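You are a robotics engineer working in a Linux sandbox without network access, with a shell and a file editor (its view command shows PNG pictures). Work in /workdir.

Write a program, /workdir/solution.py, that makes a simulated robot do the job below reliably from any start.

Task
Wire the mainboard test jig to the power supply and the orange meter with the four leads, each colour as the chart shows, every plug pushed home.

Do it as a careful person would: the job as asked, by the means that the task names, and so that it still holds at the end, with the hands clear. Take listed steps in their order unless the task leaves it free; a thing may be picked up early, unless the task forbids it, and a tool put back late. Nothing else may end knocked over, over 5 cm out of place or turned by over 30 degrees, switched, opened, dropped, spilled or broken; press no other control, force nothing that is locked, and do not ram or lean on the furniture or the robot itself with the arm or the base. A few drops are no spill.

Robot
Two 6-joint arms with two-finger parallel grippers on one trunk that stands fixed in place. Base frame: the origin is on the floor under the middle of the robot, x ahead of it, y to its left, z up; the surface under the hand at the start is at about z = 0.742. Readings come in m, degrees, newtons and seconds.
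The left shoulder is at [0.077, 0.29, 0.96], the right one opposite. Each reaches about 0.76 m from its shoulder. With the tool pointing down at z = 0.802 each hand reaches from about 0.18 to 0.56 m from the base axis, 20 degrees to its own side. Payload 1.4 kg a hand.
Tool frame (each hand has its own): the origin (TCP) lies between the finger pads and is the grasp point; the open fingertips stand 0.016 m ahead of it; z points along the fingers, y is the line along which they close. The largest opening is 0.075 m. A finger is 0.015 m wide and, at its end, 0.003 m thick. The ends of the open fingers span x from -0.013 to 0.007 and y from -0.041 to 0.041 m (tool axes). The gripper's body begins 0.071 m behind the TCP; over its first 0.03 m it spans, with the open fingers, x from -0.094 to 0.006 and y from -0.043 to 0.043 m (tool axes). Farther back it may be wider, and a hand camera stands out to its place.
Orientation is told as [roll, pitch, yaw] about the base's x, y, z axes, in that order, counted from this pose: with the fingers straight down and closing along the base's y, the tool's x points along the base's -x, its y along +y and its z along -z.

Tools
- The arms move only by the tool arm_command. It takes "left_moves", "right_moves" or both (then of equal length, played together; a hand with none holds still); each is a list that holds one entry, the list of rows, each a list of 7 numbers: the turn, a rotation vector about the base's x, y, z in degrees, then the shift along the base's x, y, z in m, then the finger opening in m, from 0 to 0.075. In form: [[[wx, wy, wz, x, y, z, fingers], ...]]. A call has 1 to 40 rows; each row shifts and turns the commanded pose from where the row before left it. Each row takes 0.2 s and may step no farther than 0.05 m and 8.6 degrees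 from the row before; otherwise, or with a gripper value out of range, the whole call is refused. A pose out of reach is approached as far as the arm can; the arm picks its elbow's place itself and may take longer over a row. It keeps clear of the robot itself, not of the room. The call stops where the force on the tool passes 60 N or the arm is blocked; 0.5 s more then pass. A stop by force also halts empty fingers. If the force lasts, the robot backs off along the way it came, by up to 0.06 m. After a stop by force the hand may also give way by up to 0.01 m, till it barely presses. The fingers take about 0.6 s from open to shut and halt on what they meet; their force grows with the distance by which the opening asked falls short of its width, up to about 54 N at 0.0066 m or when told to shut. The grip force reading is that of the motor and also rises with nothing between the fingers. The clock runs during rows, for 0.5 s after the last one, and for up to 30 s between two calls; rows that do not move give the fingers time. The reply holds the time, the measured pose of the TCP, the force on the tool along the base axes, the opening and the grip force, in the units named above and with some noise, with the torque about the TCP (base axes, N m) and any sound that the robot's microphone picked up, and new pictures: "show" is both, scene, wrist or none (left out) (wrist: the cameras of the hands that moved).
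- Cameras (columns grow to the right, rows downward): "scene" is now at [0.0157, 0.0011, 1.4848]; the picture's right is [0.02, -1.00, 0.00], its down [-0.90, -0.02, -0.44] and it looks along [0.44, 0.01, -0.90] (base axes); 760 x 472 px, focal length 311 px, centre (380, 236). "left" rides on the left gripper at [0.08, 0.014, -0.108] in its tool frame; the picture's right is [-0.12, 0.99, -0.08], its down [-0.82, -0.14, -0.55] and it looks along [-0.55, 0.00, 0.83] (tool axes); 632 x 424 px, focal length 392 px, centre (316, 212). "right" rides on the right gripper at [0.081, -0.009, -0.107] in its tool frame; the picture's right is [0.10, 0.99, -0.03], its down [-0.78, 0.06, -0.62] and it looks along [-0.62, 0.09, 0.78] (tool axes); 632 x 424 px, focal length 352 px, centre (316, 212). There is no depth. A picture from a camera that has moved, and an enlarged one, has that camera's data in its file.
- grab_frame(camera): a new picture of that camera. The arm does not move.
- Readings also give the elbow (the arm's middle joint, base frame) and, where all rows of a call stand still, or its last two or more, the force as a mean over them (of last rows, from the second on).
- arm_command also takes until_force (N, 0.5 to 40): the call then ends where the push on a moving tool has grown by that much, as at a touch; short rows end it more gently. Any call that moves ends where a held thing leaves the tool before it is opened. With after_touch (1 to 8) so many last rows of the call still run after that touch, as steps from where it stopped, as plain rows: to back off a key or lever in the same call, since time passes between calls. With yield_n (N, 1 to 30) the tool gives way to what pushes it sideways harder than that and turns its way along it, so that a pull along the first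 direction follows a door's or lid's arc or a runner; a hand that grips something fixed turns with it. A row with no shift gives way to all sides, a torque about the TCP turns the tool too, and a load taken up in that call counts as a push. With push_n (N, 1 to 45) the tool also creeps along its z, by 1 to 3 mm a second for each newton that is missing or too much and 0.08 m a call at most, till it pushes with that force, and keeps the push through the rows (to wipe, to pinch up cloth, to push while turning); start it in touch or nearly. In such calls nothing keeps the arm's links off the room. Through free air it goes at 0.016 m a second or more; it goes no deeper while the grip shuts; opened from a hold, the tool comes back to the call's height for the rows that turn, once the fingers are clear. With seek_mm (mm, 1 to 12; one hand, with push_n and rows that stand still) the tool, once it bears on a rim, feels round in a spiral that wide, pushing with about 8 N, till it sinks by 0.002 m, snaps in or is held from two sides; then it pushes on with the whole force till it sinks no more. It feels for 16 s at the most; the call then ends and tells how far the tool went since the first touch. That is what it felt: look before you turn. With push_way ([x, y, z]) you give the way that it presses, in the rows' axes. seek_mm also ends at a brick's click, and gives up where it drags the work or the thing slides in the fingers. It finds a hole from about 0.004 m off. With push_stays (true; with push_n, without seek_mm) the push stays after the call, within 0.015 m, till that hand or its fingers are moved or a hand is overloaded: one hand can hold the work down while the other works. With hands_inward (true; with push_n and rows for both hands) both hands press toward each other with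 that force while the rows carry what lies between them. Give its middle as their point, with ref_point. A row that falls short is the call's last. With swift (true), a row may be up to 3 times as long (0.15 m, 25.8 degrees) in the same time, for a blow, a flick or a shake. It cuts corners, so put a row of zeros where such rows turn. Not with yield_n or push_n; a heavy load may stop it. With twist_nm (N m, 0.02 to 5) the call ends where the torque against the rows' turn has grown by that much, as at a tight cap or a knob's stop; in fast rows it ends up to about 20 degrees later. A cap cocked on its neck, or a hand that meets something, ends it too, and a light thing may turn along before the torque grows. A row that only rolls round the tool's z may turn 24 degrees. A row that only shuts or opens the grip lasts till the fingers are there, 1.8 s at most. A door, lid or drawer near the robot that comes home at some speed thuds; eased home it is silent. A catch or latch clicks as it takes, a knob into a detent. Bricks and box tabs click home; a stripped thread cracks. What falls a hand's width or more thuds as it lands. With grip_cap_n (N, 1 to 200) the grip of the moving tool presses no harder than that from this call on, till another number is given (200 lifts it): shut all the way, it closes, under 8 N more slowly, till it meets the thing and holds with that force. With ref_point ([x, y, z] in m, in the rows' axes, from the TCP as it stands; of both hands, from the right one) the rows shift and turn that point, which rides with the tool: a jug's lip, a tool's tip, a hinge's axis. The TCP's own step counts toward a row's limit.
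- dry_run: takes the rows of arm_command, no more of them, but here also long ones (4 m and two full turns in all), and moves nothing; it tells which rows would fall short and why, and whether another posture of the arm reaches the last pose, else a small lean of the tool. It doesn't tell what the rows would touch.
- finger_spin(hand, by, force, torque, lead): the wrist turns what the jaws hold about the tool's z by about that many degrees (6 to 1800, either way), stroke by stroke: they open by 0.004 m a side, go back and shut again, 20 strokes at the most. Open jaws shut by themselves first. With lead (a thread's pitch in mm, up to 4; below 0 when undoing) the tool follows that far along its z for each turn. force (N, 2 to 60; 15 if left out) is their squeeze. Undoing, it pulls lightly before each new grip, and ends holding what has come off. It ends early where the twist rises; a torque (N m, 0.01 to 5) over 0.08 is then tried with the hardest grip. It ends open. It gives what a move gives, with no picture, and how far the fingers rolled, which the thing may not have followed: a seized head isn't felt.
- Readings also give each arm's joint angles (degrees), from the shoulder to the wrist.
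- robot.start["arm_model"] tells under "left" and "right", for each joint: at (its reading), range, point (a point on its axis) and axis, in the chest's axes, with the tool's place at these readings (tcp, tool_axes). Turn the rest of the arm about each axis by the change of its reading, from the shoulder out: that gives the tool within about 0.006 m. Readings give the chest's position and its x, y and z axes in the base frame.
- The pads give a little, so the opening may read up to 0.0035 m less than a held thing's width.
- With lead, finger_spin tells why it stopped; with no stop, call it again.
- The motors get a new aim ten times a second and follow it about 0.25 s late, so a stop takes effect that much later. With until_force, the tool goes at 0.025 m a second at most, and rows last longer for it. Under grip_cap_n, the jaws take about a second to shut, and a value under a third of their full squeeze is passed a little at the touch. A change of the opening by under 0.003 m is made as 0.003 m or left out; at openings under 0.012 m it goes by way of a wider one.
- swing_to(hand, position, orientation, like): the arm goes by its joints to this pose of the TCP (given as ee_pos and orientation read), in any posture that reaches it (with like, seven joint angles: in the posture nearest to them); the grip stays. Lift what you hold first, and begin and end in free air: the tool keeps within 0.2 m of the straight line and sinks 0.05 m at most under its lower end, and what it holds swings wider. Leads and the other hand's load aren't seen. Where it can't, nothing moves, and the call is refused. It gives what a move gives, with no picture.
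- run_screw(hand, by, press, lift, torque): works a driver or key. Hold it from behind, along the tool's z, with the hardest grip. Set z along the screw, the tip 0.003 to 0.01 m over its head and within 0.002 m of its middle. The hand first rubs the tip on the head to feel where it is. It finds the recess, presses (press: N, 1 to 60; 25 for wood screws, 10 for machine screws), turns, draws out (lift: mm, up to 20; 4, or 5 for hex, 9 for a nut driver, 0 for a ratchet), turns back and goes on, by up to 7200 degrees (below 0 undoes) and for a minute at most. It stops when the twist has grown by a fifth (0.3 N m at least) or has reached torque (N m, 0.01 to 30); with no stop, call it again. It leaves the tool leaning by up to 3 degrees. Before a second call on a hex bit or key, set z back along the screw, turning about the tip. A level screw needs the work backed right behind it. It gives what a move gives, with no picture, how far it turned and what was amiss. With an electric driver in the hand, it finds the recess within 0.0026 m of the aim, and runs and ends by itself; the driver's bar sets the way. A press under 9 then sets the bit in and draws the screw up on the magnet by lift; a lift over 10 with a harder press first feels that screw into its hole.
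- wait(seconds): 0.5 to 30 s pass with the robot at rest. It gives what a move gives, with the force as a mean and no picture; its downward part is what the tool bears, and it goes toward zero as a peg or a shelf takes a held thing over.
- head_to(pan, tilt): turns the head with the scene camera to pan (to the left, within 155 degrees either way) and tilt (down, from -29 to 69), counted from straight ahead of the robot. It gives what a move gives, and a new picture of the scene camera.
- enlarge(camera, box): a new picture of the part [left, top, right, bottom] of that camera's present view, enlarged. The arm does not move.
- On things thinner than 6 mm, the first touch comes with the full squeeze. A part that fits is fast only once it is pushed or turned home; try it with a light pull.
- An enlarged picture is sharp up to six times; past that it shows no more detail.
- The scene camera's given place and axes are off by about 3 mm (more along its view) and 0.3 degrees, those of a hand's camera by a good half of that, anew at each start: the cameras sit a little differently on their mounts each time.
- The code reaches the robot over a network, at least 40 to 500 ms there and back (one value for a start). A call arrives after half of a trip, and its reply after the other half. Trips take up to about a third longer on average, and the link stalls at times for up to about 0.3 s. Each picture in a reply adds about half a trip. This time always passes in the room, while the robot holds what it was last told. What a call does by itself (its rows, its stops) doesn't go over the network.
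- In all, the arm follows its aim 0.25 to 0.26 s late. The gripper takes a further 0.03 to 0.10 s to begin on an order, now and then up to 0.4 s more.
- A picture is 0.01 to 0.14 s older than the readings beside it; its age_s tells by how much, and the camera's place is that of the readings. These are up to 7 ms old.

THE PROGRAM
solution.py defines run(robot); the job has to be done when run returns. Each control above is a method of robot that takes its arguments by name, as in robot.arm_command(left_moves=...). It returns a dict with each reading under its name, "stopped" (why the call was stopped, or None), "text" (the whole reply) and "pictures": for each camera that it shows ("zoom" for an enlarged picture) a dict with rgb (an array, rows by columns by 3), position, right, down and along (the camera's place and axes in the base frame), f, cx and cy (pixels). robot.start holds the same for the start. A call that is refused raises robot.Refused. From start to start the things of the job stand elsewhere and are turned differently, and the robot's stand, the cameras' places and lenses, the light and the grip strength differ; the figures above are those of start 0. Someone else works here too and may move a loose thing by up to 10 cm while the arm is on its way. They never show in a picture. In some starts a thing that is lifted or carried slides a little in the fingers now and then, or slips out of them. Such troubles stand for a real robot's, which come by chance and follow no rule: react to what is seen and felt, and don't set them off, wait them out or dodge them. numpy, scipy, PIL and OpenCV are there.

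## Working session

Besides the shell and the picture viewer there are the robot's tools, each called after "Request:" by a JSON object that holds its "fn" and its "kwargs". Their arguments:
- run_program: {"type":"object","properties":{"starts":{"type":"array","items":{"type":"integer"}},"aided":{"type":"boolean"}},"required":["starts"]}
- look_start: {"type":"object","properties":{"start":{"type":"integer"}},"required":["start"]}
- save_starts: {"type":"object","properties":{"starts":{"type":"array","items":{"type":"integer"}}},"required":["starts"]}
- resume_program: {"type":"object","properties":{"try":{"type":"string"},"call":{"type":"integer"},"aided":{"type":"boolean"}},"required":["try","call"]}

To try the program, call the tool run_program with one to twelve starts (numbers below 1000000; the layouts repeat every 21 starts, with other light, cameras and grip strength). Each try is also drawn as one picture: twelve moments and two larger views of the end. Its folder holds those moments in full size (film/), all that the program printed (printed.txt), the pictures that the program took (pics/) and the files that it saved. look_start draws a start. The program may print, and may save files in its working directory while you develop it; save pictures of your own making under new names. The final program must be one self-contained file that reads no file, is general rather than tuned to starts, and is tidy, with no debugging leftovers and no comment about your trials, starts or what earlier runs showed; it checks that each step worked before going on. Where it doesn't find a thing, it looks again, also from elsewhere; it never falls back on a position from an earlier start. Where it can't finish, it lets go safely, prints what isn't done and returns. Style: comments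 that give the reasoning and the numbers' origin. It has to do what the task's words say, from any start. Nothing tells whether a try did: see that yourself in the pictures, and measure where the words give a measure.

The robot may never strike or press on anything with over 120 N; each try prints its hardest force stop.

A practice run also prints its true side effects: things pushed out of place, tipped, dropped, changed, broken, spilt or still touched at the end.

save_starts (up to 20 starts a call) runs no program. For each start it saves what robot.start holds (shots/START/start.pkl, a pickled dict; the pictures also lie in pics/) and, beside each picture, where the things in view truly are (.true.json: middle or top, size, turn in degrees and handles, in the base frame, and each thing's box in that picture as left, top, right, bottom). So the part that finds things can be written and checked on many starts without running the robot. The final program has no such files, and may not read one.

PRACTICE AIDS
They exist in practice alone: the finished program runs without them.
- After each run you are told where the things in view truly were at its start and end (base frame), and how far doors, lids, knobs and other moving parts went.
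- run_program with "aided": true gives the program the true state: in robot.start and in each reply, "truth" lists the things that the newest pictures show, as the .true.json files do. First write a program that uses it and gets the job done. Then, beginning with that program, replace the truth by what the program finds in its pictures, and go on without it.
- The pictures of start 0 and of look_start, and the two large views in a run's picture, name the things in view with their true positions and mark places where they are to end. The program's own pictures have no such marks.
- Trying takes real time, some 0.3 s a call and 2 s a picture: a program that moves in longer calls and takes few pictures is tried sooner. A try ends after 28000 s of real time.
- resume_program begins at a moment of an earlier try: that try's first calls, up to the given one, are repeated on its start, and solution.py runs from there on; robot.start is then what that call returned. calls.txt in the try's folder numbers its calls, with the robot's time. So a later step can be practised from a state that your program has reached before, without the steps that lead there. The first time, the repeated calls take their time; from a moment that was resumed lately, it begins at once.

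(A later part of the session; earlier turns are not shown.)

```bash
cd /workdir && cat src/b_kin.py && cat src/j_job.py
```

```text
# ---------------------------------------------------------------- the arm's kinematics

# What separates the true arm from its readings: the usual size of each part, and by how much it may differ.
ERROR_MEAN, ERROR_SPREAD = np.transpose(
    3 * [(0, 0.01)] + 3 * [(0, 0.05)] +     # the joints' zeros; the wrist's are the robot's stated "2 to 6 degrees"
    3 * [(0, 0.005)] + 2 * [(0, 0.012)] +   # shift and tilt of the arm's foot against the scene camera
    [(0.001, 0.0005), (0.0005, 0.001), (0.007, 0.003), (0.014, 0.005)] +    # give of joints 2 to 5, in rad per N m
    3 * [(0, 0.002)] +                      # shift of the hand on the wrist
    6 * [(0, 0.012)])                       # drift: a turn and a shift of the tool that are the same in all postures

Chain = namedtuple('Chain', 'joints axes tool tcp')


class Kinematics:
    """A yaw joint, three pitch joints, a wrist yaw and a roll; all angles are 0 with the arm straight up.

    The sizes and limits are taken from the robot's arm model. Every method takes stacks of poses."""

    def __init__(self, start, side):
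        model = start['arm_model'][side]
        used = [0, 1, 3, 4, 5, 6]                   # the model's third joint is a rigid placeholder
        chest = Frame(start['chest position'], np.transpose(start['chest axes']))
        points = chest.world(model['point'])[used]
        tool = Frame(chest.world(model['tcp']), chest.axes @ np.transpose(model['tool_axes']))
        self.hand = -np.array([tool.local(points[5])[0], 0, tool.local(points[4])[2]])
        self.foot = np.r_[points[0, :2], points[1, 2]]
        self.shoulder = norm(points[1] - self.foot)
        links = np.diff([*points[1:4], tool.world(-self.hand)], axis=0)
        self.lengths = norm(links)
        pitches = np.arctan2(links @ unit(points[1] - self.foot), links[:, 2])
        offsets = np.diff(pitches, prepend=0) - np.radians(model['at'])[used][1:4]
        self.limits = np.radians(model['range'])[used]
        self.limits[1:4] += wrapped(offsets)[:, None]
        self.limits[4] -= 90 * DEG                  # the wrist yaw reads 90 degrees when straight
        self.limits[0] = [-100 * DEG, 100 * DEG]    # the work lies in front of the robot
        self.limits[2, 0] = 18 * DEG                # keep off the singular, fully stretched elbow
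        self.error = ERROR_MEAN.copy()

    def chain(self, q):
        """The arm as the motors read it."""
        q = np.asarray(q, float)
        out = heading(q[..., 0])
        across = np.cross(UP, out)
        pitches = np.cumsum(q[..., 1:4], -1)
        joints = [self.foot + 0 * out, self.foot + self.shoulder * out]
        for i, length in enumerate(self.lengths):
            pitch = pitches[..., i, None]
            joints.append(joints[-1] + length * (np.sin(pitch) * out + np.cos(pitch) * UP))
        wrist = turn(UP, q[..., 0]) @ turn([0, 1, 0], pitches[..., 2])
        tool = wrist @ turn([1, 0, 0], q[..., 4]) @ turn(UP, q[..., 5])
        axes = [UP + 0 * out, across, across, across, wrist[..., 0], tool[..., 2]]
        return Chain(np.stack(joints + joints[-1:], -2), np.stack(axes, -2), tool, joints[-1] + tool @ self.hand)

    def angles(self, tool, tcp):
        """Inverse of `chain`. A pose out of reach gives a straight elbow, which is beyond its limit."""
        wrist = tcp - tool @ self.hand - self.foot
        yaw = azimuth_of(wrist)
        out = heading(yaw)
        pitch = np.arctan2((tool[..., 2] * out).sum(-1), tool[..., 2, 2])
        r = (wrist * out).sum(-1) - self.shoulder - self.lengths[2] * np.sin(pitch)
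        h = wrist[..., 2] - self.lengths[2] * np.cos(pitch)
        upper, fore = self.lengths[:2]
        elbow = np.arccos(np.clip((r * r + h * h - upper ** 2 - fore ** 2) / (2 * upper * fore), -1, 1))
        lift = np.arctan2(r, h) - np.arctan2(fore * np.sin(elbow), upper + fore * np.cos(elbow))
        rest = np.swapaxes(turn(UP, yaw) @ turn([0, 1, 0], pitch), -1, -2) @ tool
        return np.stack([yaw, lift, elbow, wrapped(pitch - lift - elbow),
                         np.arctan2(-rest[..., 1, 2], rest[..., 2, 2]),
                         np.arctan2(-rest[..., 0, 1], rest[..., 0, 0])], -1)

    def deviation(self, q, error):
        """True joint angles less the read ones. The masses (kg) are rough: the fitted give absorbs their scale."""
        joints, axes, tool, tcp = self.chain(q)
        masses = [(1.2, joints[..., 1:3, :].mean(-2)), (1.0, joints[..., 2:4, :].mean(-2)),
                  (0.45, joints[..., 3:5, :].mean(-2)), (1.1, tcp + tool @ [-0.035, 0, -0.105])]
        motions = np.concatenate([axes, np.cross(axes, tcp[..., None, :] - joints)], -1)
        drift = apply(np.linalg.inv(motions @ np.swapaxes(motions, -1, -2) + 1e-6 * np.eye(6)), motions @ error[18:])
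        # Near full stretch the drift would take ever larger angles, but no joint is off by more than 0.14 rad.
        deviation = error[:6] + drift / np.maximum(np.abs(drift).max(-1, keepdims=True) / 0.14, 1)
        for j in range(1, 5):
            moment = sum(9.8 * mass * np.cross(UP, centre - joints[..., j, :]) for mass, centre in masses[j - 1:])
            deviation[..., j] += error[10 + j] * (moment * axes[..., j, :]).sum(-1)
        return deviation

    def pose(self, q, error=None):
        """The true tool axes and TCP at the read angles q."""
        error = self.error if error is None else error
        _, _, tool, tcp = self.chain(q + self.deviation(q, error))
        tilt = turn([error[9], error[10], 0])
        return tilt @ tool, self.foot + error[6:9] + (tcp + tool @ error[15:18] - self.foot) @ tilt.T

    def solve(self, tool, tcp):
        """Inverse of `pose`."""
        tilt = turn([self.error[9], self.error[10], 0])
        shape = np.broadcast_shapes(np.shape(tool)[:-2], np.shape(tcp)[:-1])
        q = true = self.angles(np.broadcast_to(tilt.T @ tool, shape + (3, 3)),
                               self.foot + (tcp - tool @ self.error[15:18] - self.foot - self.error[6:9]) @ tilt)
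        for _ in range(5):      # the deviation changes slowly with the angles, so this settles fast
            q = true - self.deviation(q, self.error)
        return q

    def slack(self, q, spare=0):
        """How far the nearest joint is from its limit, beyond what it should have to spare."""
        return (np.minimum(q - self.limits[:, 0], self.limits[:, 1] - q) - spare).min(-1)


# ---------------------------------------------------------------- the job


# `lifts` are the places over which a loose lead is to be held up. `options` are the good ways into the socket, and
# `insertion` is the one to take, or None if the plug is first to be laid ready for them.
Task = namedtuple('Task', 'cost name plug lifts options insertion')


class Job:
    """Chooses and takes the steps."""

    def __init__(self, robot):
        self.link = Link(robot)
        self.bench = Bench(self.link)
        self.pilots = [Pilot(Arm(self.link, side), self.bench) for side in ('left', 'right')]
        self.pilots[0].mate, self.pilots[1].mate = self.pilots[::-1]
        self.random = np.random.default_rng(0)
        self.wiring, self.tries, self.wipes, self.reseats, self.turns = {}, Counter(), Counter(), Counter(), 0
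        self.failures = Counter()       # for each socket, how many of the latest tries in a row have gone wrong

    def look(self, points, focal, understand):
        """Take pictures of the points until they are understood, with the head turned another way each time."""
        for pan in (0, 20, -20):
            try:
                return understand(self.bench.photograph(points, focal, pan))
            except Failed as trouble:
                print(f'Looking again: {trouble}.')
        raise Failed('the pictures could not be made sense of')

    def prepare(self):
        """Find the devices, read the chart and calibrate. That corrects the bench's height, so all is located anew."""
        bench = self.bench
        for pilot in self.pilots:
            pilot.arm.move([Arm.PARK])
            calibrate_mount(pilot.arm)
        ahead = np.transpose(grid(np.arange(0.2, 0.76, 0.05), np.arange(-0.55, 0.56, 0.05), [bench.height]))
        self.look(ahead, 1150, bench.find_fixtures)
        self.wiring = self.look(bench.chart.points()[::50, ::50], 700, bench.read_chart)
        self.survey()
        calibrate(self.pilots, bench)
        self.look([bench.sockets[name].panel.origin for name in SOCKET_NAMES[3:]], 1150, bench.find_fixtures)
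        self.survey()
        bench.supply_home = bench.supply

    def survey(self):
        self.look(self.bench.ground().points()[::50, ::50], 1150, self.bench.survey)

    def partner(self, name):
        """The socket for the other end of the same lead."""
        return next(other for other in self.wiring if self.wiring[other] == self.wiring[name] and other != name)

    def side(self, name):
        """-1 for a socket whose lead goes to the supply on the left, 1 if it goes to the meter on the right."""
        return -1 if 'supply' in name + self.partner(name) else 1

    def open_sockets(self):
        """The sockets whose turn it is. The jig is screwed down and comes first; the light meter comes last,
        when little is left to do that could pull at it. A socket that keeps failing is put off, then given up.
        Plugs that may stand out are pushed in again once the cables have come to rest."""
        def rank(name):
            return name in self.bench.proud, self.tries[name] // 8, ['jig', 'supply', 'meter'].index(name.split()[0])

        names = [name for name in self.wiring if name not in self.bench.wired and self.tries[name] < 16]
        names += [name for name in self.bench.proud if self.reseats[name] < 3]
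        return [name for name in names if rank(name) == min(map(rank, names))]

    def trail(self, name):
        """Points from which a lead is to hang on its way to this socket, so that its lower plug comes to lie in the
        open on the lead's own side, with the cable straight and in front of the devices."""
        bench, colour = self.bench, self.wiring[name]
        places = self.random.uniform(MAT.low, MAT.high, (3000, 3)) * [1, 1, 0]
        spots = bench.frame.world(places[self.side(name) * places[:, 0] > 0.1])
        front = pierce(bench.sockets[name].panel.world([0, -0.11, 0]), UP, bench.frame)
        free = bench.free_ground(colour, np.linspace(spots, (spots + front) / 2, 10))
        cost = 5 * np.maximum(0.06 - free[0], 0) + np.maximum(0.03 - free, 0).mean(0)
        cost += np.abs(norm(spots - front) - 0.28) - 0.3 * np.abs(bench.frame.local(spots)[:, 0])
        cost += 3 * np.maximum(0.14 - norm(spots - bench.supply.origin), 0)     # its tall case would bar the hand
        spot = spots[cost.argmin()]
        return [spot + along * (front - spot) + height * LEAD_LENGTH * UP
                for along, height in ((0, 1.1), (0.1, 0.78), (0.75, 0.45))]

    def resting_places(self, plug, options=()):
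        """Poses on the mat round a plug, as middles and azimuths, and the cost of its lying there.

        A plug springs back by about 0.02 m and 25 degrees when it is let go. So it is not enough that one of
        the insertions can take it as it is laid: the poses round that one have to do too."""
        bench = self.bench
        x, _, z = bench.frame.local(plug.middle)
        starts = np.maximum(MAT.low[:2], [x - 0.3, -1]) + self.random.uniform(0, 0.025, 2)
        ranges = (np.arange(starts[0], min(x + 0.3, MAT.high[0]), 0.025), np.arange(starts[1], MAT.high[1], 0.025),
                  plug.azimuth + np.arange(0, 360, 20) * DEG)
        xs, ys, azimuths = grid(*ranges)
        middles, ready = bench.frame.world(np.c_[xs, ys, z + 0 * xs]), np.zeros(len(xs), bool)
        for option in options:
            ready[~ready] = can_take(option.pilot, option.hold, middles[~ready], azimuths[~ready])
        costs = 60 * np.maximum(0.04 - bench.free_ground(plug.colour, middles), 0)
        costs += 100 * np.maximum(0.03 - bench.slack(plug.colour, middles), 0)
        # The wider blur leads toward good poses that one move does not reach.
        for weight, blur in ((6, [0.8, 0.8, 1.25]), (3, [4, 1, 3])):
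            chance = ndimage.gaussian_filter(ready.reshape([len(values) for values in ranges]) * 1.0, blur,
                                             mode=['constant', 'constant', 'wrap'])
            costs += weight * (1 - chance.ravel())
        return middles, azimuths, costs

    def cable_costs(self, plug, middles):
        """What the way that its cable lies adds to the cost of moving the plug to each of these places."""
        course = self.bench.course(plug)
        # Beyond its first 0.16 m the cable will stay where it lies, and the plug should not be laid on it.
        costs = sum(8 * np.maximum(0.035 - norm(middles - point), 0) for point in course[200::10])
        # A loop that hangs over the bench's edge takes up any slack that it is given, and draws the plugs after it.
        for far_side in course[self.bench.overhangs(course)][-1:]:
            costs = costs + 100 * np.maximum(norm(plug.middle - far_side) + 0.04 - norm(middles - far_side), 0)
        return costs

    def choose_place(self, pilot, hold, plug, places):
        """The cost and the pose of the best of the resting places in which this hold can lay the plug."""
        middles, azimuths, costs = places
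        # A plug that is led pin first draws its cable straight behind it, and then stays as it is laid.
        shifts = middles - plug.middle - 0.05 * heading(azimuths)
        costs = costs + 6 * norm(shifts) - 6 * np.minimum((shifts * heading(azimuths)).sum(1), 0)
        costs += 0.4 * wrapped(azimuths - plug.azimuth) ** 2
        back = loose_end(hold)
        held = middles - back * heading(azimuths)
        costs += 60 * np.maximum(0.02 + MAT.distance(self.bench.frame.local(held)), 0)
        costs += 100 * np.maximum(back - self.bench.slack(plug.colour, held), 0)
        # A plug that tips over the bench's edge drags its lead to the floor. It may stray by half of the loose end.
        foremost = self.bench.frame.local(middles + back / 2 * heading(azimuths))[:, 1] - back / 2
        costs += 60 * np.maximum(MAT.low[1] + 0.04 - foremost, 0)
        for some in np.array_split(np.argsort(costs), 20)[:12]:
            some = some[can_take(pilot, hold, middles[some], azimuths[some])]
            if len(some):
                return costs[some[0]], Frame.level(middles[some[0]], azimuths[some[0]])
        return np.inf, None

    def grips(self, plug):
        """Ways to take hold of a lead's end, as (cost, the plug as if its cable were straight, how far behind it)."""
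        bench, course = self.bench, self.bench.course(plug)

        def cost(point, azimuth, width):
            misses = sum(norm(miss - point) < 0.02 for miss in bench.misses)
            return bench.crowding(plug.colour, point, azimuth, width) / 30 + 3 * misses

        grips = [(cost(plug.middle, plug.azimuth, PLUG_WIDTH), plug, 0)] if plug.score else []
        seen = sample(bench.maps[plug.colour], bench.ground().pixel(course))
        lengths = np.cumsum(norm(np.diff(course, axis=0)))
        # What is missing of a lead whose plug does not show may hang over the bench's edge. An arch takes up 0.045 m.
        missing = LEAD_LENGTH - 0.045 * len(bench.anchors(plug.colour)) - lengths.max(initial=0)
        hidden = 0 if plug.score else np.clip(missing, 0, 0.12)
        for i in range(15, len(course) - 15, 8):
            back, azimuth = lengths[i] + hidden, azimuth_of(course[i - 15] - course[i + 15])
            if 0.035 < lengths[i] < 0.19 and seen[i - 15:i + 15].mean() > 0.8:
                grips.append((1 + 15 * back + cost(course[i], azimuth, 4 * MM),
                              plug._replace(middle=course[i] + back * heading(azimuth), azimuth=azimuth), back))
        return grips

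    def lay_ready(self, plug, options, whim):
        """Move a plug that cannot be taken for its socket as it lies, by its body or else by its cable.

        `whim` is how much chance may add to the cost of each way of doing that."""
        ways = [(cost + 0.01 * abs(lean) + whim * self.random.random(), pilot, end, back,
                 hold_at(lean * DEG, camera_ahead, back, self.bench.scale * PLUG_WIDTH))
                for cost, end, back in self.grips(plug)
                for pilot, camera_ahead, lean in itertools.product(self.pilots, (True, False), (0, 25, -25))]
        middles, azimuths, costs = self.resting_places(plug, options)
        places, plans = (middles, azimuths, costs + self.cable_costs(plug, middles)), []
        for cost, pilot, end, back, hold in sorted(ways, key=lambda way: way[0]):
            if len(plans) < 8 and can_take(pilot, hold, end.middle, [end.azimuth])[0]:
                more, place = self.choose_place(pilot, hold, end, places)
                plans.append((cost + more, pilot, end, back, hold, place))
        cost, pilot, end, back, hold, place = min(plans, key=lambda plan: plan[0], default=[None] * 6)
        if not place:
            print('  rake')  #D
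            return rake(self.pilots, plug)
        print('  stage', pilot.arm.side, round(cost, 2), round(back, 3), self.bench.frame.local([end.middle, place.origin])[:, :2].ravel().round(3), round(end.azimuth / DEG), round(azimuth_of(place.axes[:, 0]) / DEG))  #D
        pick(pilot, end, hold, CABLE_READS if back else PLUG_READS)
        lay_down(pilot, place)

    def turn_to(self, colour):
        """Tell the pilots which lead is being worked on."""
        for pilot in self.pilots:
            pilot.colour = colour

    def options(self, name):
        """The good ways into a socket, the best first. Each failure makes the choice wider."""
        self.turn_to(self.wiring[name])
        toward = unit(self.bench.sockets[self.partner(name)].panel.origin - self.bench.sockets[name].panel.origin)
        options = sorted((option for pilot in self.pilots for option in insertions(pilot, name, toward)),
                         key=lambda option: option.cost)
        return [option for option in options if option.cost < options[0].cost + 1 + 0.3 * self.tries[name]]

    def supply_turn(self, names):
        """By how much the supply has to be turned for a hand to get at these sockets.

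        In all it stays within 22 degrees and 0.044 m of where it stood, clear of the 30 and 0.05 that are allowed."""
        bench, supply, costs = self.bench, self.bench.supply, {}
        for angle in np.array([0, -4, 4, -8, 8, -14, 14]) * DEG:
            bench.place_supply(supply @ Frame.level(SUPPLY_PIVOT, angle) @ Frame.level(-SUPPLY_PIVOT, 0))
            shift, turned = bench.strayed(bench.supply)
            if not costs or (costs[0] > 4 and self.turns < 5 and turned < 22 * DEG and norm(shift) < 0.044):
                worst = max(min((option.cost for option in self.options(name)), default=20) for name in names)
                costs[angle] = worst + (angle != 0) * (2.5 + 4 * abs(angle) + 300 * max(norm(shift) - 0.03, 0))
        bench.place_supply(supply)
        return min(costs, key=costs.get)

    def lifts(self, plug, trail):
        """The places over which a loose lead is held: first over where it comes free last, then along its trail."""
        free = self.bench.uncovered(plug)
        covered = len(free) < len(self.bench.course(plug))
        # Cables that lie on this one ride up on its far plug by a hand's length before they slide off,
        # and that should be well away from the bench's edge.
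        x, y, _ = self.bench.frame.local(free[-1])
        return [self.bench.frame.world([x, np.clip(y, -0.14, -0.1), LEAD_LENGTH + 0.07 + 0.18 * covered]), *trail]

    def reluctance(self, name, plug):
        """How much speaks for leaving this plug and socket till later."""
        bench, course = self.bench, self.bench.course(plug)
        covered = 1 - len(bench.uncovered(plug)) / len(course)
        cost = (covered > 0) + 4 * covered + 0.5 * self.tries[name] + self.failures[name]
        # Of two sockets, the one goes first that the other's lead will arch over.
        cost += {'jig GND': 1, 'jig REF': 1, 'meter V': 3}.get(name, 0)
        # A lead that hangs over the bench's edge is taken up early, by the end that is nearer to that.
        cost -= np.mean(np.cumsum(bench.overhangs(course)) > 0)
        # A plug in front of the supply goes before another one is plugged in above it.
        return cost - 3 * ('supply' in name and norm(plug.middle - bench.supply.origin) < 0.08)

    def tasks(self, name):
        """What could be done next for this socket with each loose plug of its colour."""
        bench, colour, options = self.bench, self.wiring[name], self.options(name)
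        trail = [] if bench.anchors(colour) else self.trail(name)
        for plug in bench.plugs:
            if plug.colour != colour or not options:
                continue
            lifts = trail and self.lifts(plug, trail)
            crowding = bench.crowding(colour, plug.middle, plug.azimuth, PLUG_WIDTH)
            cost = self.reluctance(name, plug) + min(crowding / 30, 3)      # 30 mm2 are a centimetre of cable
            print('   task', name, bench.frame.local(plug.middle)[:2].round(2), round(plug.azimuth / DEG), 'crowd', crowding, round(cost, 1))  #D
            # An arm that has to stretch beyond 0.5 m cannot hold a lead up as high as it should.
            extras = np.array([option.cost + sum(10 * max(norm((spot - option.pilot.arm.foot)[:2]) - 0.5, 0)
                                                 for spot in lifts) for option in options])
            good = [option._replace(cost=extra) for option, extra in zip(options, extras - extras.min()) if extra < 2]
            # Where it has failed twice running, the plug had better lie somewhere else.
            yield Task(cost + (-1 if self.failures[name] % 3 == 2 else 2), name, plug, lifts, good, None)
            for option in good:
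                if (plug.score and crowding <= 20 + 10 * self.tries[name] and
                        can_take(option.pilot, option.hold, plug.middle, [plug.azimuth])[0]):
                    # After a failure chance has a say, so that the same thing is not tried over and over.
                    extra = self.random.uniform(0, 2) if self.failures[name] else option.cost
                    yield Task(cost + (option.cost + extra) / 2, name, plug, lifts, good, option)

    def work_on(self, task):
        """Plug the task's socket, or else lay its plug ready for that."""
        bench, name, insertion = self.bench, task.name, task.insertion
        self.turn_to(task.plug.colour)
        print(name, task.plug.colour, bench.frame.local(task.plug.middle)[:2].round(2), insertion and (insertion.pilot.arm.side, round(insertion.cost, 1), insertion.hold.axes[0].round(2)))  #D
        cable = 'supply' not in name and self.wipes[name] < 2 and bench.cable_over(name, task.plug.colour)
        if cable:       # what still seems to lie there after two wipes arches high above the socket
            self.wipes[name] += 1
            print('  wipe', cable)  #D
            return wipe_off(self.pilots, *cable)
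        if self.partner(name) in bench.wired:       # handling the lead may lift that plug, so it is in doubt till seen
            bench.proud.append(self.partner(name))
        if not insertion:
            return self.lay_ready(task.plug, task.options, whim=0.3 + min(self.failures[name], 3))
        pilot = insertion.pilot
        pick(pilot, task.plug, insertion.hold, PLUG_READS)
        # The leads lie woven together, and would hook into each other once both their ends were in. So a loose
        # one is peeled up, lifted free, and trailed down again on its own side on the way to the socket.
        for top in task.lifts:
            dangle(pilot, top)
        hole = sight_socket(insertion, name)
        # Only the supply can have been moved. Once a new survey has confirmed its place, the pin may feel for it.
        if hole is None and 'supply' in name and self.tries[name] % 2:
            raise Failed('it was not seen where it had been')
        if pilot.arm.read('grip_width') < PLUG_READS[0]:
            raise Failed('the plug has slipped from the fingers')
        pin = Pin(insertion, bench.sockets[name].panel.origin if hole is None else hole, 5 + self.tries[name] / 3)
        bench.snapped[name] = pin.insert(twist=40 if 'supply' in name else 14)
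        bench.wired[name], bench.pins[name] = task.plug.colour, insertion.pin

    def reseat(self, name):
        """Free the foot of a plug that may stand out, and push it home."""
        self.reseats[name] += 1
        comb(self.pilots, self.bench.sockets[name].panel.origin, self.bench.cable_side(name))
        colour = self.bench.wired.pop(name)     # while it is taken hold of, it is no obstacle
        try:
            for insertion in self.options(name)[:self.reseats[name]][-1:]:      # another way each time
                print('reseat', name, insertion.pilot.arm.side, round(insertion.cost, 1), insertion.hold.axes[0].round(2))  #D
                Pin(insertion, self.bench.sockets[name].panel.origin).reseat()
                self.bench.proud.remove(name)       # unless the next survey shows otherwise
        finally:
            self.bench.wired[name] = colour

    def put_down(self, pilot):
        """Lay what the hand holds on free ground nearby."""
        if pilot.arm.grip(0) < CABLE_READS[0]:
            pilot.hold = None
            return
        held = pilot.arm.frame() @ pilot.hold.inverse()
        below = pierce(held.origin, UP, self.bench.ground().frame)
        plug = Plug(pilot.colour, below, azimuth_of(held.axes[:, 1]) - 90 * DEG, 1)
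        _, place = self.choose_place(pilot, pilot.hold, plug, self.resting_places(plug))
        if not place:
            raise Failed(f'no place was found for the {pilot.colour} lead')
        lay_down(pilot, place)

    def clear_away(self):
        """Lay down whatever is held, and park. A hand that cannot lay its lead down lets go where it is."""
        for attempt, pilot in itertools.product(range(6), self.pilots):
            try:
                if pilot.hold and attempt < 3:
                    self.put_down(pilot)
                if pilot.arm.opening == 0:
                    pilot.arm.grip(JAW_GAP)
                pilot.hold = None
                if not pilot.parked():
                    pilot.hop(Arm.PARK)
            except Failed as trouble:
                print(f'Clearing away: {trouble}.')

    def step(self):
        """Do the most promising thing for the sockets whose turn it is."""
        names = self.open_sockets()
        angle = 'supply' in names[0] and self.supply_turn(names)
        tasks = [task for name in names if not angle and name not in self.bench.proud for task in self.tasks(name)]
        task = min(tasks, key=lambda task: task.cost, default=None)
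        name = task.name if task else names[0]
        self.tries[name] += 1
        try:
            if angle:
                print('turning supply', angle / DEG)  #D
                self.turns += 1
                turn_supply(self.pilots, angle)
            elif task:
                self.work_on(task)
            elif name in self.bench.proud:
                self.reseat(name)
            else:
                raise Failed('neither arm reaches it')
            self.failures[name] = 0
        except Failed as trouble:
            self.failures[name] += 1
            print(f'{name}: {trouble}.')
        self.clear_away()
        self.survey()

    def report(self):
        """Print what is not done."""
        doubts = [f'{name} has no plug' if name not in self.bench.wired else
                  f'the plug in {name} was not heard to snap home' if not self.bench.snapped[name] else
                  f'the plug in {name} may stand out' if name in self.bench.proud else
                  f'the plug in {name} was not seen at the end' if name in self.bench.unseen else None
                  for name in self.wiring] or ['the chart was not read']
        if self.bench.supply_home:
            shift, turned = self.bench.strayed(self.bench.supply)
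            doubts.append((norm(shift) > 0.05 or turned > 30 * DEG) and 'the supply has been pushed out of place')
        print(f"Not done: {'; '.join(filter(None, doubts))}." if any(doubts) else 'All eight plugs are home.')


def run(robot):
    job = Job(robot)
    try:
        job.prepare()
        while job.open_sockets():
            job.step()
    except Failed as trouble:
        print(f'Giving up: {trouble}.')
    job.report()
```

```bash
cd /workdir && cat src/i_skill.py
```

```text
# ---------------------------------------------------------------- handling

# The finger openings that go with a good grip. A plug is square, and may be caught by its faces or by its edges.
PLUG_READS, EDGE_READS, CABLE_READS = (9 * MM, 17.5 * MM), (12.5 * MM, 17.5 * MM), (0.4 * MM, 5 * MM)
BEND = 0.55     # mm per N by which the fingers stay behind where the motors read them when they press sideways
INWARD = np.array([1.0, 0, 0])
TOUCH = 2.5 * INWARD        # half of what makes the supply slide


def descend(pilot, grasp, lowest, slant=np.zeros(3)):
    """Lower the hand to a height over the grasp, or until it is held up; returns the height that it has come to."""
    arm = pilot.arm
    pilot.hop(arm.reach(grasp.moved(HOVER * UP)), slant)
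    arm.approach([grasp.moved(height * MM * UP) for height in (42, 30, 21, 15)])
    height = np.inf
    for aim in np.arange(11 * MM, lowest - MM, -3 * MM):
        arm.press([grasp.moved(aim * UP)])
        before, height = height, (arm.frame().origin - grasp.origin)[2]
        # Higher up than the bench can be, a hand that only lags is more likely held by a joint's friction.
        if height > aim + 2 * MM and (height < 4 * MM or before - height < MM):
            break
    print('  touch', round(aim * 1e3), ((arm.frame().origin - grasp.origin) * 1e3).round(1), arm.read('wrist_force'))  #D
    arm.press([grasp.moved((height - MM) * UP)])
    return height


def square_up(pilot, grasp):
    """Change a grip on a plug's edges, in which it would swivel under the push, for one on its faces.

    It is the cable's twist that stands a plug on an edge. So the hand rolls until the fingers meet its faces,
    and rolls back with just so much play between them that it settles on the bench."""
    arm, lying = pilot.arm, grasp @ pilot.hold.inverse()
    for roll in (25 * DEG, -25 * DEG):
        poses = [lying @ Frame((4 * share - 1) * MM * UP, turn(INWARD, share * roll)) @ pilot.hold
                 for share in np.linspace(0, 1, 6)]
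        if (EDGE_READS[0] < arm.read('grip_width') < EDGE_READS[1] and
                pilot.room(arm.reach(poses[-1].moved(6 * MM * UP))[None], JAW_GAP)[0] > 0):
            arm.grip(21 * MM)
            arm.press(poses)
            print('  rolled', roll / DEG, ((arm.frame().origin - poses[-1].origin) * 1e3).round(1), arm.read('wrist_force'))  #D
            arm.grip(arm.grip(0) + 3.5 * MM)
            arm.press(poses[::-1])
            arm.grip(0)
            print('  squared', arm.read('grip_width'), ((arm.frame().origin - grasp.origin) * 1e3).round(1), arm.read('wrist_force'))  #D


def pick(pilot, plug, hold, widths):
    """Take a lead with that hold. The fingertips are set on the bench, which fixes the height of the grip."""
    arm, grasp = pilot.arm, Frame.level(plug.middle, plug.azimuth) @ hold
    arm.opening = JAW_GAP
    if descend(pilot, grasp, -4 * MM) < 7 * MM:     # they may stand on a cable, but on nothing thicker
        pilot.hold = hold
        arm.grip(0)
        square_up(pilot, grasp)
    width = arm.read('grip_width')
    print('  grip', width, ((arm.frame().origin - grasp.origin) * 1e3).round(1), arm.read('wrist_force'))  #D
    # A cable that is caught beside the plug reads like a grip on its edges.
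    with_cable = width > EDGE_READS[0] and pilot.bench.crowding(plug.colour, plug.middle, plug.azimuth, PLUG_WIDTH) > 8
    if with_cable or not widths[0] < width < widths[1]:
        arm.grip(JAW_GAP)
        pilot.hold = None
    arm.press([grasp.moved(share * HOVER * UP) for share in (0.3, 0.6, 1)])
    if not pilot.hold:
        pilot.bench.misses.append(grasp.world(FINGERTIPS))
        raise Failed(f'the fingers stayed {width / MM:.1f} mm apart and did not get the {plug.colour} lead')


def lay_down(pilot, place):
    """Lay the held plug on the bench in the pose `place`.

    One that hangs by its cable would slide off to any side if it were lowered straight down. So the hand comes
    down at a slant, which sets the plug down first and lays the cable out behind it."""
    grasp = place @ pilot.hold
    descend(pilot, grasp, 2 * MM, loose_end(pilot.hold) * place.axes @ [1.3, 0, 1])
    pilot.arm.grip(JAW_GAP)
    pilot.hold = None
    pilot.arm.press([grasp.moved(share * HOVER * UP) for share in (0.3, 0.6, 1)])


def dangle(pilot, top):
    """Hold the lead so that its cable hangs down from that point, or as near to it as the arm can."""
    arm, random, count = pilot.arm, pilot.random, 6000
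    misses = random.normal(0, 1, (count, 3)) * random.uniform(0, 0.3, (count, 1)) ** 2
    tool = pilot.postures(top + misses, [30, -50, -110], [170, 50, 110])
    bend = apply(tool, pilot.hold.local([-0.055, 0, 0]))        # the cable turns down this far behind the held plug
    q = arm.solve(tool, top + misses - bend)
    # With the fingers raised, the cable would fall back over the hand.
    cost = 30 * norm(misses) + 15 * bend[:, 2] + 2 * np.maximum(tool[:, 2, 2], 0) + 0.5 * norm((q - arm.q)[:, 3:])
    cost += 200 * np.maximum(0.03 - pilot.room(q, PLUG_WIDTH), 0)
    best = cost.argmin()
    print('  dangle', pilot.bench.frame.local(top).round(2), misses[best].round(2), bend[best].round(2), np.degrees(q[best]).round(), tool[best, 2, 2].round(2))  #D
    pilot.go(q[best])


def stroke(arm, poses):
    """Lead the fingertips along a level line of poses, against whatever holds them back."""
    way, force = unit(poses[-1].origin - poses[0].origin), 0
    for pose in poses:
        # A leaning hand that is held back would dig in. So it makes up for its lag, and lifts a little.
        arm.press([pose], force * (way + 0.3 * UP), FINGERTIPS)
        lag = (pose.world(FINGERTIPS) - arm.frame().world(FINGERTIPS)) @ way / MM
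        print('    shove', round(lag, 1), round(force, 1), ((arm.frame().world(FINGERTIPS) - pose.world(FINGERTIPS)) * 1e3).round(1), arm.read('wrist_force'))  #D
        force = np.clip(force + 0.3 * (lag - 2), 0, 12)     # the wrist gives 1 mm for each 0.3 N


def shove(pilots, spots, free=1):
    """Lead the shut fingertips along a level line of points, the first `free` of which are to touch no device.

    The hand leans as there is the most room. False if no arm can do it."""
    way = unit(spots[-1] - spots[0])
    checks = [(spot, np.eye(3)) for spot in [spots[0] + HOVER * UP, *spots[:free]]]
    checks.append((spots[0], turn(np.cross(UP, way), 10 * DEG)))        # as it tilts when its tips are held back
    for pilot in pilots:
        arm, tools = pilot.arm, pilot.postures(np.tile(spots[0], (2000, 1)), [130, -35, -110], [220, 35, 110])
        room = np.where(arm.slack(arm.solve(tools, spots[-1] - tools @ FINGERTIPS)) > 5 * DEG, 1.0, -1)
        for spot, tilt in checks:
            tools, room = tools[room > 0], room[room > 0]
            if len(tools):
                room = np.minimum(room, pilot.room(arm.solve(tilt @ tools, spot - tilt @ tools @ FINGERTIPS), 0))
        if np.any(room > 0):
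            poses = [Frame(spot - tools[room.argmax()] @ FINGERTIPS, tools[room.argmax()]) for spot in spots]
            arm.opening = 0
            pilot.hop(arm.reach(poses[0].moved(HOVER * UP)))
            arm.approach([poses[0].moved(share * HOVER * UP) for share in (0.6, 0.35, 0.2)])
            print('  shove', arm.side, room.max(), poses[0].axes.T @ way, poses[0].axes[2])  #D
            stroke(arm, poses)
            halfway = poses[len(poses) // 2]
            arm.press([halfway, halfway.moved(HOVER * UP)])
            return True
    return False


def turn_supply(pilots, angle):
    """Turn the supply about its rear by pushing its side near the front, as low as may be so that it does not tip."""
    bench = pilots[0].bench
    # Friction and the arm's bending keep the fingertips about 6 mm behind their aim.
    pushes = np.linspace(-0.02, 6 * MM + SUPPLY_PIVOT[1] * abs(angle), 20) - bench.scale * SUPPLY_SIZE[0] / 2
    if not any(shove(pilots, [bench.supply.world([np.sign(angle) * push, 0.012, height]) for push in pushes])
               for height in (0.04, 0.07, 0.1)):
        raise Failed('neither arm can turn the supply')


def rake(pilots, plug):
    """Draw a plug out into the open by its sleeve, body or pin: shut fingers get in where open ones do not."""
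    bench, random = pilots[0].bench, pilots[0].random
    lines = [plug.middle + along * MM * heading(plug.azimuth) - 2 * MM * UP +
             np.outer(np.linspace(-gap * MM, 0.09, 8), heading(plug.azimuth + way * DEG))
             for along, gap in ((-22, 12), (0, 16), (22, 12)) for way in (-120, -90, -60, 60, 90, 120)]
    lines.sort(key=lambda line: -bench.free_ground(plug.colour, line).sum() * random.uniform(0.7, 1))
    if not any(shove(pilots, line) for line in lines[:9]):
        raise Failed(f'no way was found to get at the {plug.colour} plug')


def wipe_off(pilots, point, azimuth):
    """Push a cable sideways off a panel, and as nearly as may be toward the mat's middle, which gives it slack."""
    ways = heading(azimuth + np.array([-135, -110, -90, -70, -45, 45, 70, 90, 110, 135]) * DEG)
    ways = ways[np.argsort(ways @ (point - pilots[0].bench.frame.world([0, -0.15, 0])))]
    if not any(shove(pilots, point - 2 * MM * UP + np.outer(np.linspace(-0.012, length, 8), way), free=8)
               for length in (0.07, 0.025) for way in ways):
        raise Failed('the cable that lies across it is out of reach')


def comb(pilots, hole, azimuth):
    """Push a cable out from under an upright plug, with a fingertip on the panel at each side, if there is room."""
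    asides, leans = (0, 15, -15, 30, -30), (25, 12, 0, 38)              # degrees, in the order of preference
    for aside, lean, camera_ahead, pilot in itertools.product(asides, leans, (True, False), pilots):
        hold, way = hold_at(lean * DEG, camera_ahead, 0, 0), azimuth + aside * DEG
        spots = hole + np.outer(np.linspace(-22, 18, 9) * MM, heading(way))
        if can_take(pilot, hold, spots, [way] * len(spots)).all():
            poses = [Frame.level(spot, way) @ hold for spot in spots]
            pilot.arm.opening = JAW_GAP
            print('  comb', pilot.arm.side, round(azimuth / DEG), aside, lean, camera_ahead)  #D
            height = descend(pilot, poses[0], -4 * MM)
            stroke(pilot.arm, [pose.moved((height - 1.5 * MM) * UP) for pose in poses])
            # The fingers go all the way back before they rise, since the cable may have ridden up on one.
            pilot.arm.press([poses[0].moved(rise * UP) for rise in (height + 3 * MM, HOVER)])
            return


def hold_down_supply(pilot):
    """Bear down on the supply's top with the shut fingertips, which more than doubles what it takes to slide it.

    Returns the hand's pose, or None if it cannot get there."""
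    arm, bench = pilot.arm, pilot.bench
    _, depth, height = bench.scale * SUPPLY_SIZE
    spots = bench.supply.world(pilot.random.uniform([-0.03, 0.05, height], [0.03, depth - 0.02, height], (3000, 3)))
    tools = pilot.postures(spots, [120, -35, -110], [220, 35, 110])
    low, high = [arm.solve(tools, spots + rise * UP - tools @ FINGERTIPS) for rise in (0.015, HOVER)]
    # The robot keeps the arms' aims apart, and that of a pushing hand lies about 0.04 m beyond it.
    gap = pilot.gap_to_mate(*pilot.spheres(low, 0)) - 0.04
    gap[np.minimum(pilot.room(low, 0), pilot.room(high, 0)) < 0.01] = -1
    best = np.argmin(tools[:, 2, 2] - 20 * np.minimum(gap, 0.06))       # upright, if there is room
    print('    gap', gap[best], tools[best, 2, 2], np.degrees(low[best]).round(), bench.supply.local(spots[best]))  #D
    if gap[best] < 0:
        return None
    pose = Frame(spots[best] - tools[best] @ FINGERTIPS, tools[best])
    arm.opening = 0
    try:
        pilot.go(arm.reach(pose.moved(HOVER * UP)))
        arm.approach([pose.moved(share * HOVER * UP) for share in (0.6, 0.35, 0.2)])
        arm.press([pose])
        arm.press([pose], bench.supply.axes @ [0, -5, -25], FINGERTIPS)
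    except Failed as trouble:
        print(f'The supply cannot be held down: {trouble}.')
        return None
    return pose


def sight_socket(insertion, name):
    """The socket's hole as the hand camera sees it, from a pose as near to the insertion's as shows it well."""
    pilot = insertion.pilot
    arm, bench, socket = pilot.arm, pilot.bench, pilot.bench.sockets[name]
    turns = pilot.random.normal(0, 1, (3000, 3)) * pilot.random.uniform(0, 0.9, (3000, 1))
    tool = Rotation.from_rotvec(turns).as_matrix() @ (insertion.pin @ insertion.hold).axes
    # 21 degrees off the tool's axis and 8 to one side, the view passes both the picture's edge and the held plug.
    aside = pilot.random.choice([-8, 8], len(tool)) * DEG
    sight = turn([0, 1, 0], -21 * DEG) @ turn([1, 0, 0], aside) @ UP
    distance = pilot.random.uniform(0.16, 0.26, len(tool))
    q = arm.solve(tool, socket.panel.origin - apply(tool, arm.mount.origin * [1, 0, 1] + distance[:, None] * sight))
    squareness = -apply(tool, sight) @ socket.panel.axes[:, 2]
    cost = norm(turns) + 2 * distance + 10 * np.maximum(0.45 - squareness, 0) - 0.5 * squareness
    cost += 100 * np.maximum(0.012 - pilot.room(q, PLUG_WIDTH), 0)
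    patch = Patch(socket.panel, (-0.02, 0.02), (-0.02, 0.02), 0.4 * MM)
    for _ in range(2):
        best = cost.argmin()
        pilot.hop(q[best])
        views = arm.look(socket.panel.origin, 1200)
        for ring in find_rings(views, patch, bench.scale * RING_RADIUS):
            miss, ray = ring.point - socket.panel.origin, unit(ring.point - views[0].frame.origin)
            print('  ring', ring.colour, round(ring.score, 2), (miss * 1e3).round(1), ((miss - ray * (miss @ ray)) * 1e3).round(1))  #D
            # The next socket is over twice that far away, and a cable across the ring takes up to half of its score.
            if ring.colour == socket.colour and ring.score > 0.45 and norm(miss) < 12 * MM:
                return ring.point - ray * (miss @ ray)      # along the ray the picture tells nothing
        cost[aside == aside[best]] += 1
    return None


class Pin:
    """The pin of a held plug at its socket.

    Its tip's place is counted in mm from the hole as seen: inward, across the fingers, and the way that they point.
    The hole may lie about 5 mm from where it was seen, so the pin is set down 10 mm short of it and slid across."""

    CLEAR = -24     # the depth from which the pin comes, and to which it backs off

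    def __init__(self, insertion, hole, leeway=0):
        self.pilot, self.arm = insertion.pilot, insertion.pilot.arm
        self.tip = insertion.hold.local([self.pilot.bench.scale * (PLUG_LENGTH / 2 + PIN_LENGTH), 0, 0])
        self.tool = (insertion.pin @ insertion.hold).axes
        inward = insertion.pin.axes[:, 0]
        across = unit(np.cross(self.tool[:, 2], inward))
        self.hole = Frame(hole, np.transpose([inward, across, np.cross(inward, across)]))
        self.down = -UP @ self.hole.axes * (1 - INWARD)     # across the pin, so zero for an upright one
        self.level, self.supply = norm(self.down) > 0.5, self.pilot.bench.supply
        self.plugs_home = self.arm.link.snaps - self.arm.link.pops
        self.surface = 4                    # the depth at which the panel is met; the arm's bending adds to it
        self.expected = (-leeway, 12)       # the depths between which that is believable
        self.deepest = PIN_LENGTH / MM + 3  # beyond this, the plug slips in the fingers or the device slides
        self.brace = None                   # the pose in which the other hand holds the device

    def pose(self, place, roll=0):
        axes = turn(self.hole.axes[:, 0], roll * DEG) @ self.tool
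        return Frame(self.hole.world(np.multiply(place, MM)) - axes @ self.tip, axes)

    def place(self):
        return self.hole.local(self.arm.frame().world(self.tip)) / MM

    def felt(self):
        """The force with which the tip presses, as far as the motors can tell."""
        return -np.array(self.arm.read('wrist_force')) @ self.hole.axes

    def press(self, place, force=np.zeros(3), rolls=(0,)):
        self.arm.press([self.pose(place, roll) for roll in rolls], self.hole.axes @ force, self.tip)
        print('    press', np.round(place, 1), '%g' % round(force[0], 1), '%g' % round(norm(force[1:]), 1), self.place().round(1), (np.array(self.arm.read('wrist_force')) @ self.hole.axes).round(0))  #D
        return self.place()

    def snapped(self):
        return self.arm.link.snaps - self.arm.link.pops > self.plugs_home

    def land(self, lane, along):
        """Set the tip on the panel, which is where it stays behind its aim and a light push gets it no farther.

        It comes from high enough up that the joints' friction, worth up to 8 mm, is all taken up on the way."""
        self.arm.press([self.pose([depth, lane, along]) for depth in (self.CLEAR, -15)])
        self.arm.approach([self.pose([depth, lane, along]) for depth in (-12, -9, -6.5)])
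        for depth in range(-4, 15, 2):
            tip = self.press([depth, lane, along])[0]
            overdue = self.level and depth > self.surface + 3       # the supply may give way to less than can be felt
            if overdue or (depth > tip + 2.5 and self.press([tip, lane, along], TOUCH)[0] < tip + 1.5):
                if not self.expected[0] < tip < self.expected[1]:
                    break
                self.surface, self.expected = tip, (tip - 4, tip + 4)
                return
        self.press([self.CLEAR, lane, along])
        raise Failed('the pin did not meet the panel where it should, so the plug or the panel has shifted')

    def nudge(self):
        """A light, straight push that sinks a tip which is on the hole's bevel; returns how deep it then is."""
        return self.press(self.place(), 4 * INWARD, (6, -6, 0))[0] - self.surface

    def sweep(self, lane, along):
        """Slide the tip over the panel; True if it seems to be caught.

        The tip slides the way the fingers point, which drives a caught pin in rather than out."""
        self.land(lane, along)
        aim, place, trail = np.array([self.surface, lane, along]), self.place(), []
        while True:
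            before, place = place, self.press(aim, TOUCH)
            # A tip that sticks must not be forced on: 11 N turn the plug in the fingers.
            # Unless it is at the hole, it is lifted so that it catches up with its aim.
            if self.felt()[2] > 5 and place[0] - self.surface < 1.5:
                if self.nudge() > 2:
                    return True
                self.press(aim - 1.5 * INWARD)
                place = self.press(aim, TOUCH)
            lag = aim[2] - place[2]
            trail.append([place[0], lag])
            self.surface, drag = np.median(trail[:-3] or trail[:1], axis=0)
            # In the hole, the tip has sunk by more than the readings scatter, and it stays behind its aim.
            if (place[0] - self.surface > 1.5 and lag - drag > 2.5) or lag > 10:
                self.nudge()
                return True
            if place[2] - 0.6 * lag > 8:        # the arm bends, so the tip drags still farther behind than is read
                return False
            # A step is shorter than the reach of the hole. Steering has no effect unless the tip is moving.
            steer = 0.25 * np.clip(place[2] - before[2], 0, 2) * (lane - place[1])
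            aim[1:] = np.clip(aim[1] + steer, lane - 3, lane + 3), aim[2] + 1.4

    def twists(self, span):
        """Rolls (degrees) that turn the plug to and fro through that span, or as much of it as there is room for."""
        slid = max(self.place()[0] - self.surface - PIN_LENGTH / MM, 0) if self.level else 0
        self.pilot.bench.place_supply(self.supply.moved(slid * MM * self.hole.axes[:, 0]))
        rolls = np.arange(-span, span + 1, 2)
        poses, middle = [self.pose([12 + slid, 0, 0], roll) for roll in rolls], len(rolls) // 2
        q = self.arm.solve(np.array([pose.axes for pose in poses]), np.array([pose.origin for pose in poses]))
        gaps = self.pilot.gaps(q, PLUG_WIDTH)
        blocked = np.any(gaps < np.minimum(gaps[:, [middle]] - 2 * MM, -5 * MM), axis=0)     # the margins allow 5 mm
        blocked = (blocked | (self.arm.slack(q) < 3 * DEG)) & (np.abs(rolls) > 4)
        free = sorted(rolls[~blocked & (blocked.cumsum() == blocked.cumsum()[middle])], key=abs)[:middle + 1]
        ends = [0, max(free), min(free), 0]
        return np.concatenate([np.linspace(a, b, 2 + abs(b - a) // 7)[1:] for a, b in zip(ends, ends[1:])])

    def push(self, span, hardest=32):
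        """Push ever harder until the plug is home or it is plain that it will not go. True if the pin is in the hole.

        The socket's spring takes up to about 20 N, but the supply slides under 5. So a level pin also bears down,
        the more so if the supply gives way. Twisting takes away the friction that this causes in the socket."""
        mouth = place = tip = self.place()
        down, fingers = self.down, self.tool[:, 2] @ self.hole.axes
        stiff = self.tool @ unit(self.arm.hand + self.tip) @ self.hole.axes
        force, share, relief, missed = 5, 0.8, 0, False
        print('    rolls', self.twists(span).min(), self.twists(span).max())  #D
        for count in range(60):
            last = self.snapped()       # it snaps 1.5 mm short of home, and a little more takes it the rest of the way
            force += 2 * last
            load = force * INWARD + (2 if self.brace else min(share * force, 28)) * down
            aim = mouth + (place - mouth) * INWARD + ((place - mouth) @ down) * down
            try:
                place = self.press(aim, load - relief * stiff, self.twists(span))
            except Failed as trouble:
                print(f'Easing off: {trouble}.')
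                break
            before, tip = tip, place - BEND * (load - (load @ fingers) * fingers)
            depth, gain, drop = tip[0] - self.surface, tip[0] - before[0], (tip - mouth) @ down
            # The first 7 mm of a socket are free, and it keeps a level pin from dropping.
            missed = (count > 1 and place[0] - self.surface < 4.5) or (drop > 5 and depth < 7)
            strained = force > hardest or norm(self.felt()) > 42     # the robot stops a move at 60 N
            if last or missed or strained or drop > 9 or depth > self.deepest:
                break
            # On the line from the wrist to the tip, a millimetre's error makes 8 N; friction reads as up to 12.
            relief = max(relief + 0.7 * ((self.felt() - load) @ stiff - 12), 0)
            if depth > 13 and gain > 1:         # deeper than where a plug snaps: the supply is sliding
                share = min(share + 0.15, 1.4)
            force = max(5, force * np.interp(gain, [0, 2.5, 5], [1.25, 1, 0.9]))        # no harder while it moves
        self.press(tip - max((tip - mouth) @ down - 3, 0) * down, 1.5 * INWARD)      # right a plug that has tilted
        return self.snapped() or not missed

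    def steady_supply(self):
        """Have the other hand hold the supply if it can. If not, the supply may slide for a while and is drawn back."""
        self.draw_back()
        self.brace = hold_down_supply(self.pilot.mate)
        self.deepest = self.place()[0] - self.surface + 25
        print('    brace', bool(self.brace))  #D

    def draw_back(self):
        """Bring the supply back by its plug if it has slid away. Lifting a little eases it and locks the pin."""
        if self.brace:
            self.pilot.mate.arm.press([self.brace, self.brace.moved(HOVER * UP)])
        place, snapped = self.place(), self.snapped()
        slid = place[0] - self.surface - PIN_LENGTH / MM
        if snapped:         # the plug holds well enough to make up for earlier tries too
            slid += max(self.pilot.bench.strayed(self.supply)[0] @ self.hole.axes[:, 0], 0) / MM
        if slid > 15:       # less may be only the arm's bending, and does no harm
            for back in np.arange(0, slid + 8, 8):
                if self.snapped() == snapped and self.arm.slack(self.arm.reach(self.pose(place - back * INWARD))) > 0:
                    self.press(place - back * INWARD, -3 * self.down)
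            for force in (6, 1.5):          # seat the plug again
                self.press(self.place(), force * (INWARD + self.down), self.twists(14))

    def regrip(self):
        """Let the plug straighten itself in case it is wedged, and take it farther back in case the fingers are
        what has met the panel."""
        place = self.place()
        if not self.level:      # an upright plug that has not snapped is 12 mm deep at most
            place[0] = min(place[0], self.surface + 12)
        self.deepest = max(self.deepest, place[0] - self.surface + 7)
        self.arm.grip(self.arm.read('grip_width') + 8 * MM)
        self.tip = self.tip + 3 * MM * self.hole.axes[:, 0] @ self.tool
        self.arm.approach(3 * [self.pose(place)])
        if self.arm.grip(0) < PLUG_READS[0]:
            self.let_go()
            raise Failed('the plug fell out of the socket')

    def let_go(self):
        """Open the fingers by 4 mm a side, and draw them straight back as far as there is room."""
        self.arm.grip(self.arm.read('grip_width') + 8 * MM)
        self.pilot.hold = None
        hand = self.arm.frame()
        path = self.arm.solve(hand.axes, hand.world(np.outer([5, 12, 20, 30, 45, 60, 80, 100], -MM * UP)))
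        free = self.pilot.room(path, self.arm.opening) > -5 * MM
        self.arm.move(path[:2 + np.argmin(np.r_[free[2:], False])])

    def enter(self, twist):
        """Search lane by lane. Where it was only friction that caught the tip, it is set down again farther on."""
        for lane in (0, 2.2, -2.2, 4.4, -4.4):      # a hole catches from about 1.7 mm off
            along, caught = -10, True
            while caught and along < 5:
                caught = self.sweep(lane, along)
                if (caught or self.snapped()) and self.push(twist):
                    return
                along = max(along + 2.5, self.place()[2] - 3)
                self.press([self.CLEAR, *self.place()[1:]])
        raise Failed('the pin did not find the hole')

    def insert(self, twist):
        """True if the plug went home; False if it is left in the socket short of that."""
        self.pilot.hop(self.arm.reach(self.pose([self.CLEAR, 0, -10])))
        try:
            self.enter(twist)
            for remedy in [self.steady_supply, self.regrip] * 2 if self.level else [self.regrip] * 2:
                if not self.snapped():
                    remedy()
                    if not self.push(40):
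                        self.press([self.CLEAR, *self.place()[1:]])
                        raise Failed('the pin came out of the hole again')
            self.draw_back()
        except Failed as trouble:
            # A plug that is in has to be left there: pulling at it would lift the meter out of its cradle.
            if not self.pilot.hold or self.place()[0] < self.surface + 5:
                raise
            print(f'Leaving the plug as it is: {trouble}.')
        self.let_go()
        return self.snapped()

    def reseat(self):
        """Take hold of an upright plug that is in its socket, and push it home again."""
        place = (PIN_LENGTH / MM - 3, 0, 3)     # 3 mm farther between the fingers, in case they fall short
        grasp = self.pose(place)
        way = [grasp.moved(-back * MM * grasp.axes[:, 2]) for back in (45, 32, 22, 14, 8, 4, 0)]
        self.arm.opening = JAW_GAP
        self.pilot.hop(self.arm.reach(way[0]))
        self.arm.approach(way[1:])
        try:
            if self.arm.grip(0) < PLUG_READS[0]:
                raise Failed('the fingers missed its plug')
            print('  reseat', self.arm.read('grip_width'), self.place().round(1))  #D
            self.surface = self.place()[0] - place[0]
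            self.push(14, hardest=17)       # no snap will tell when it is there, so it gets what a stiff socket takes
        finally:
            self.let_go()
```

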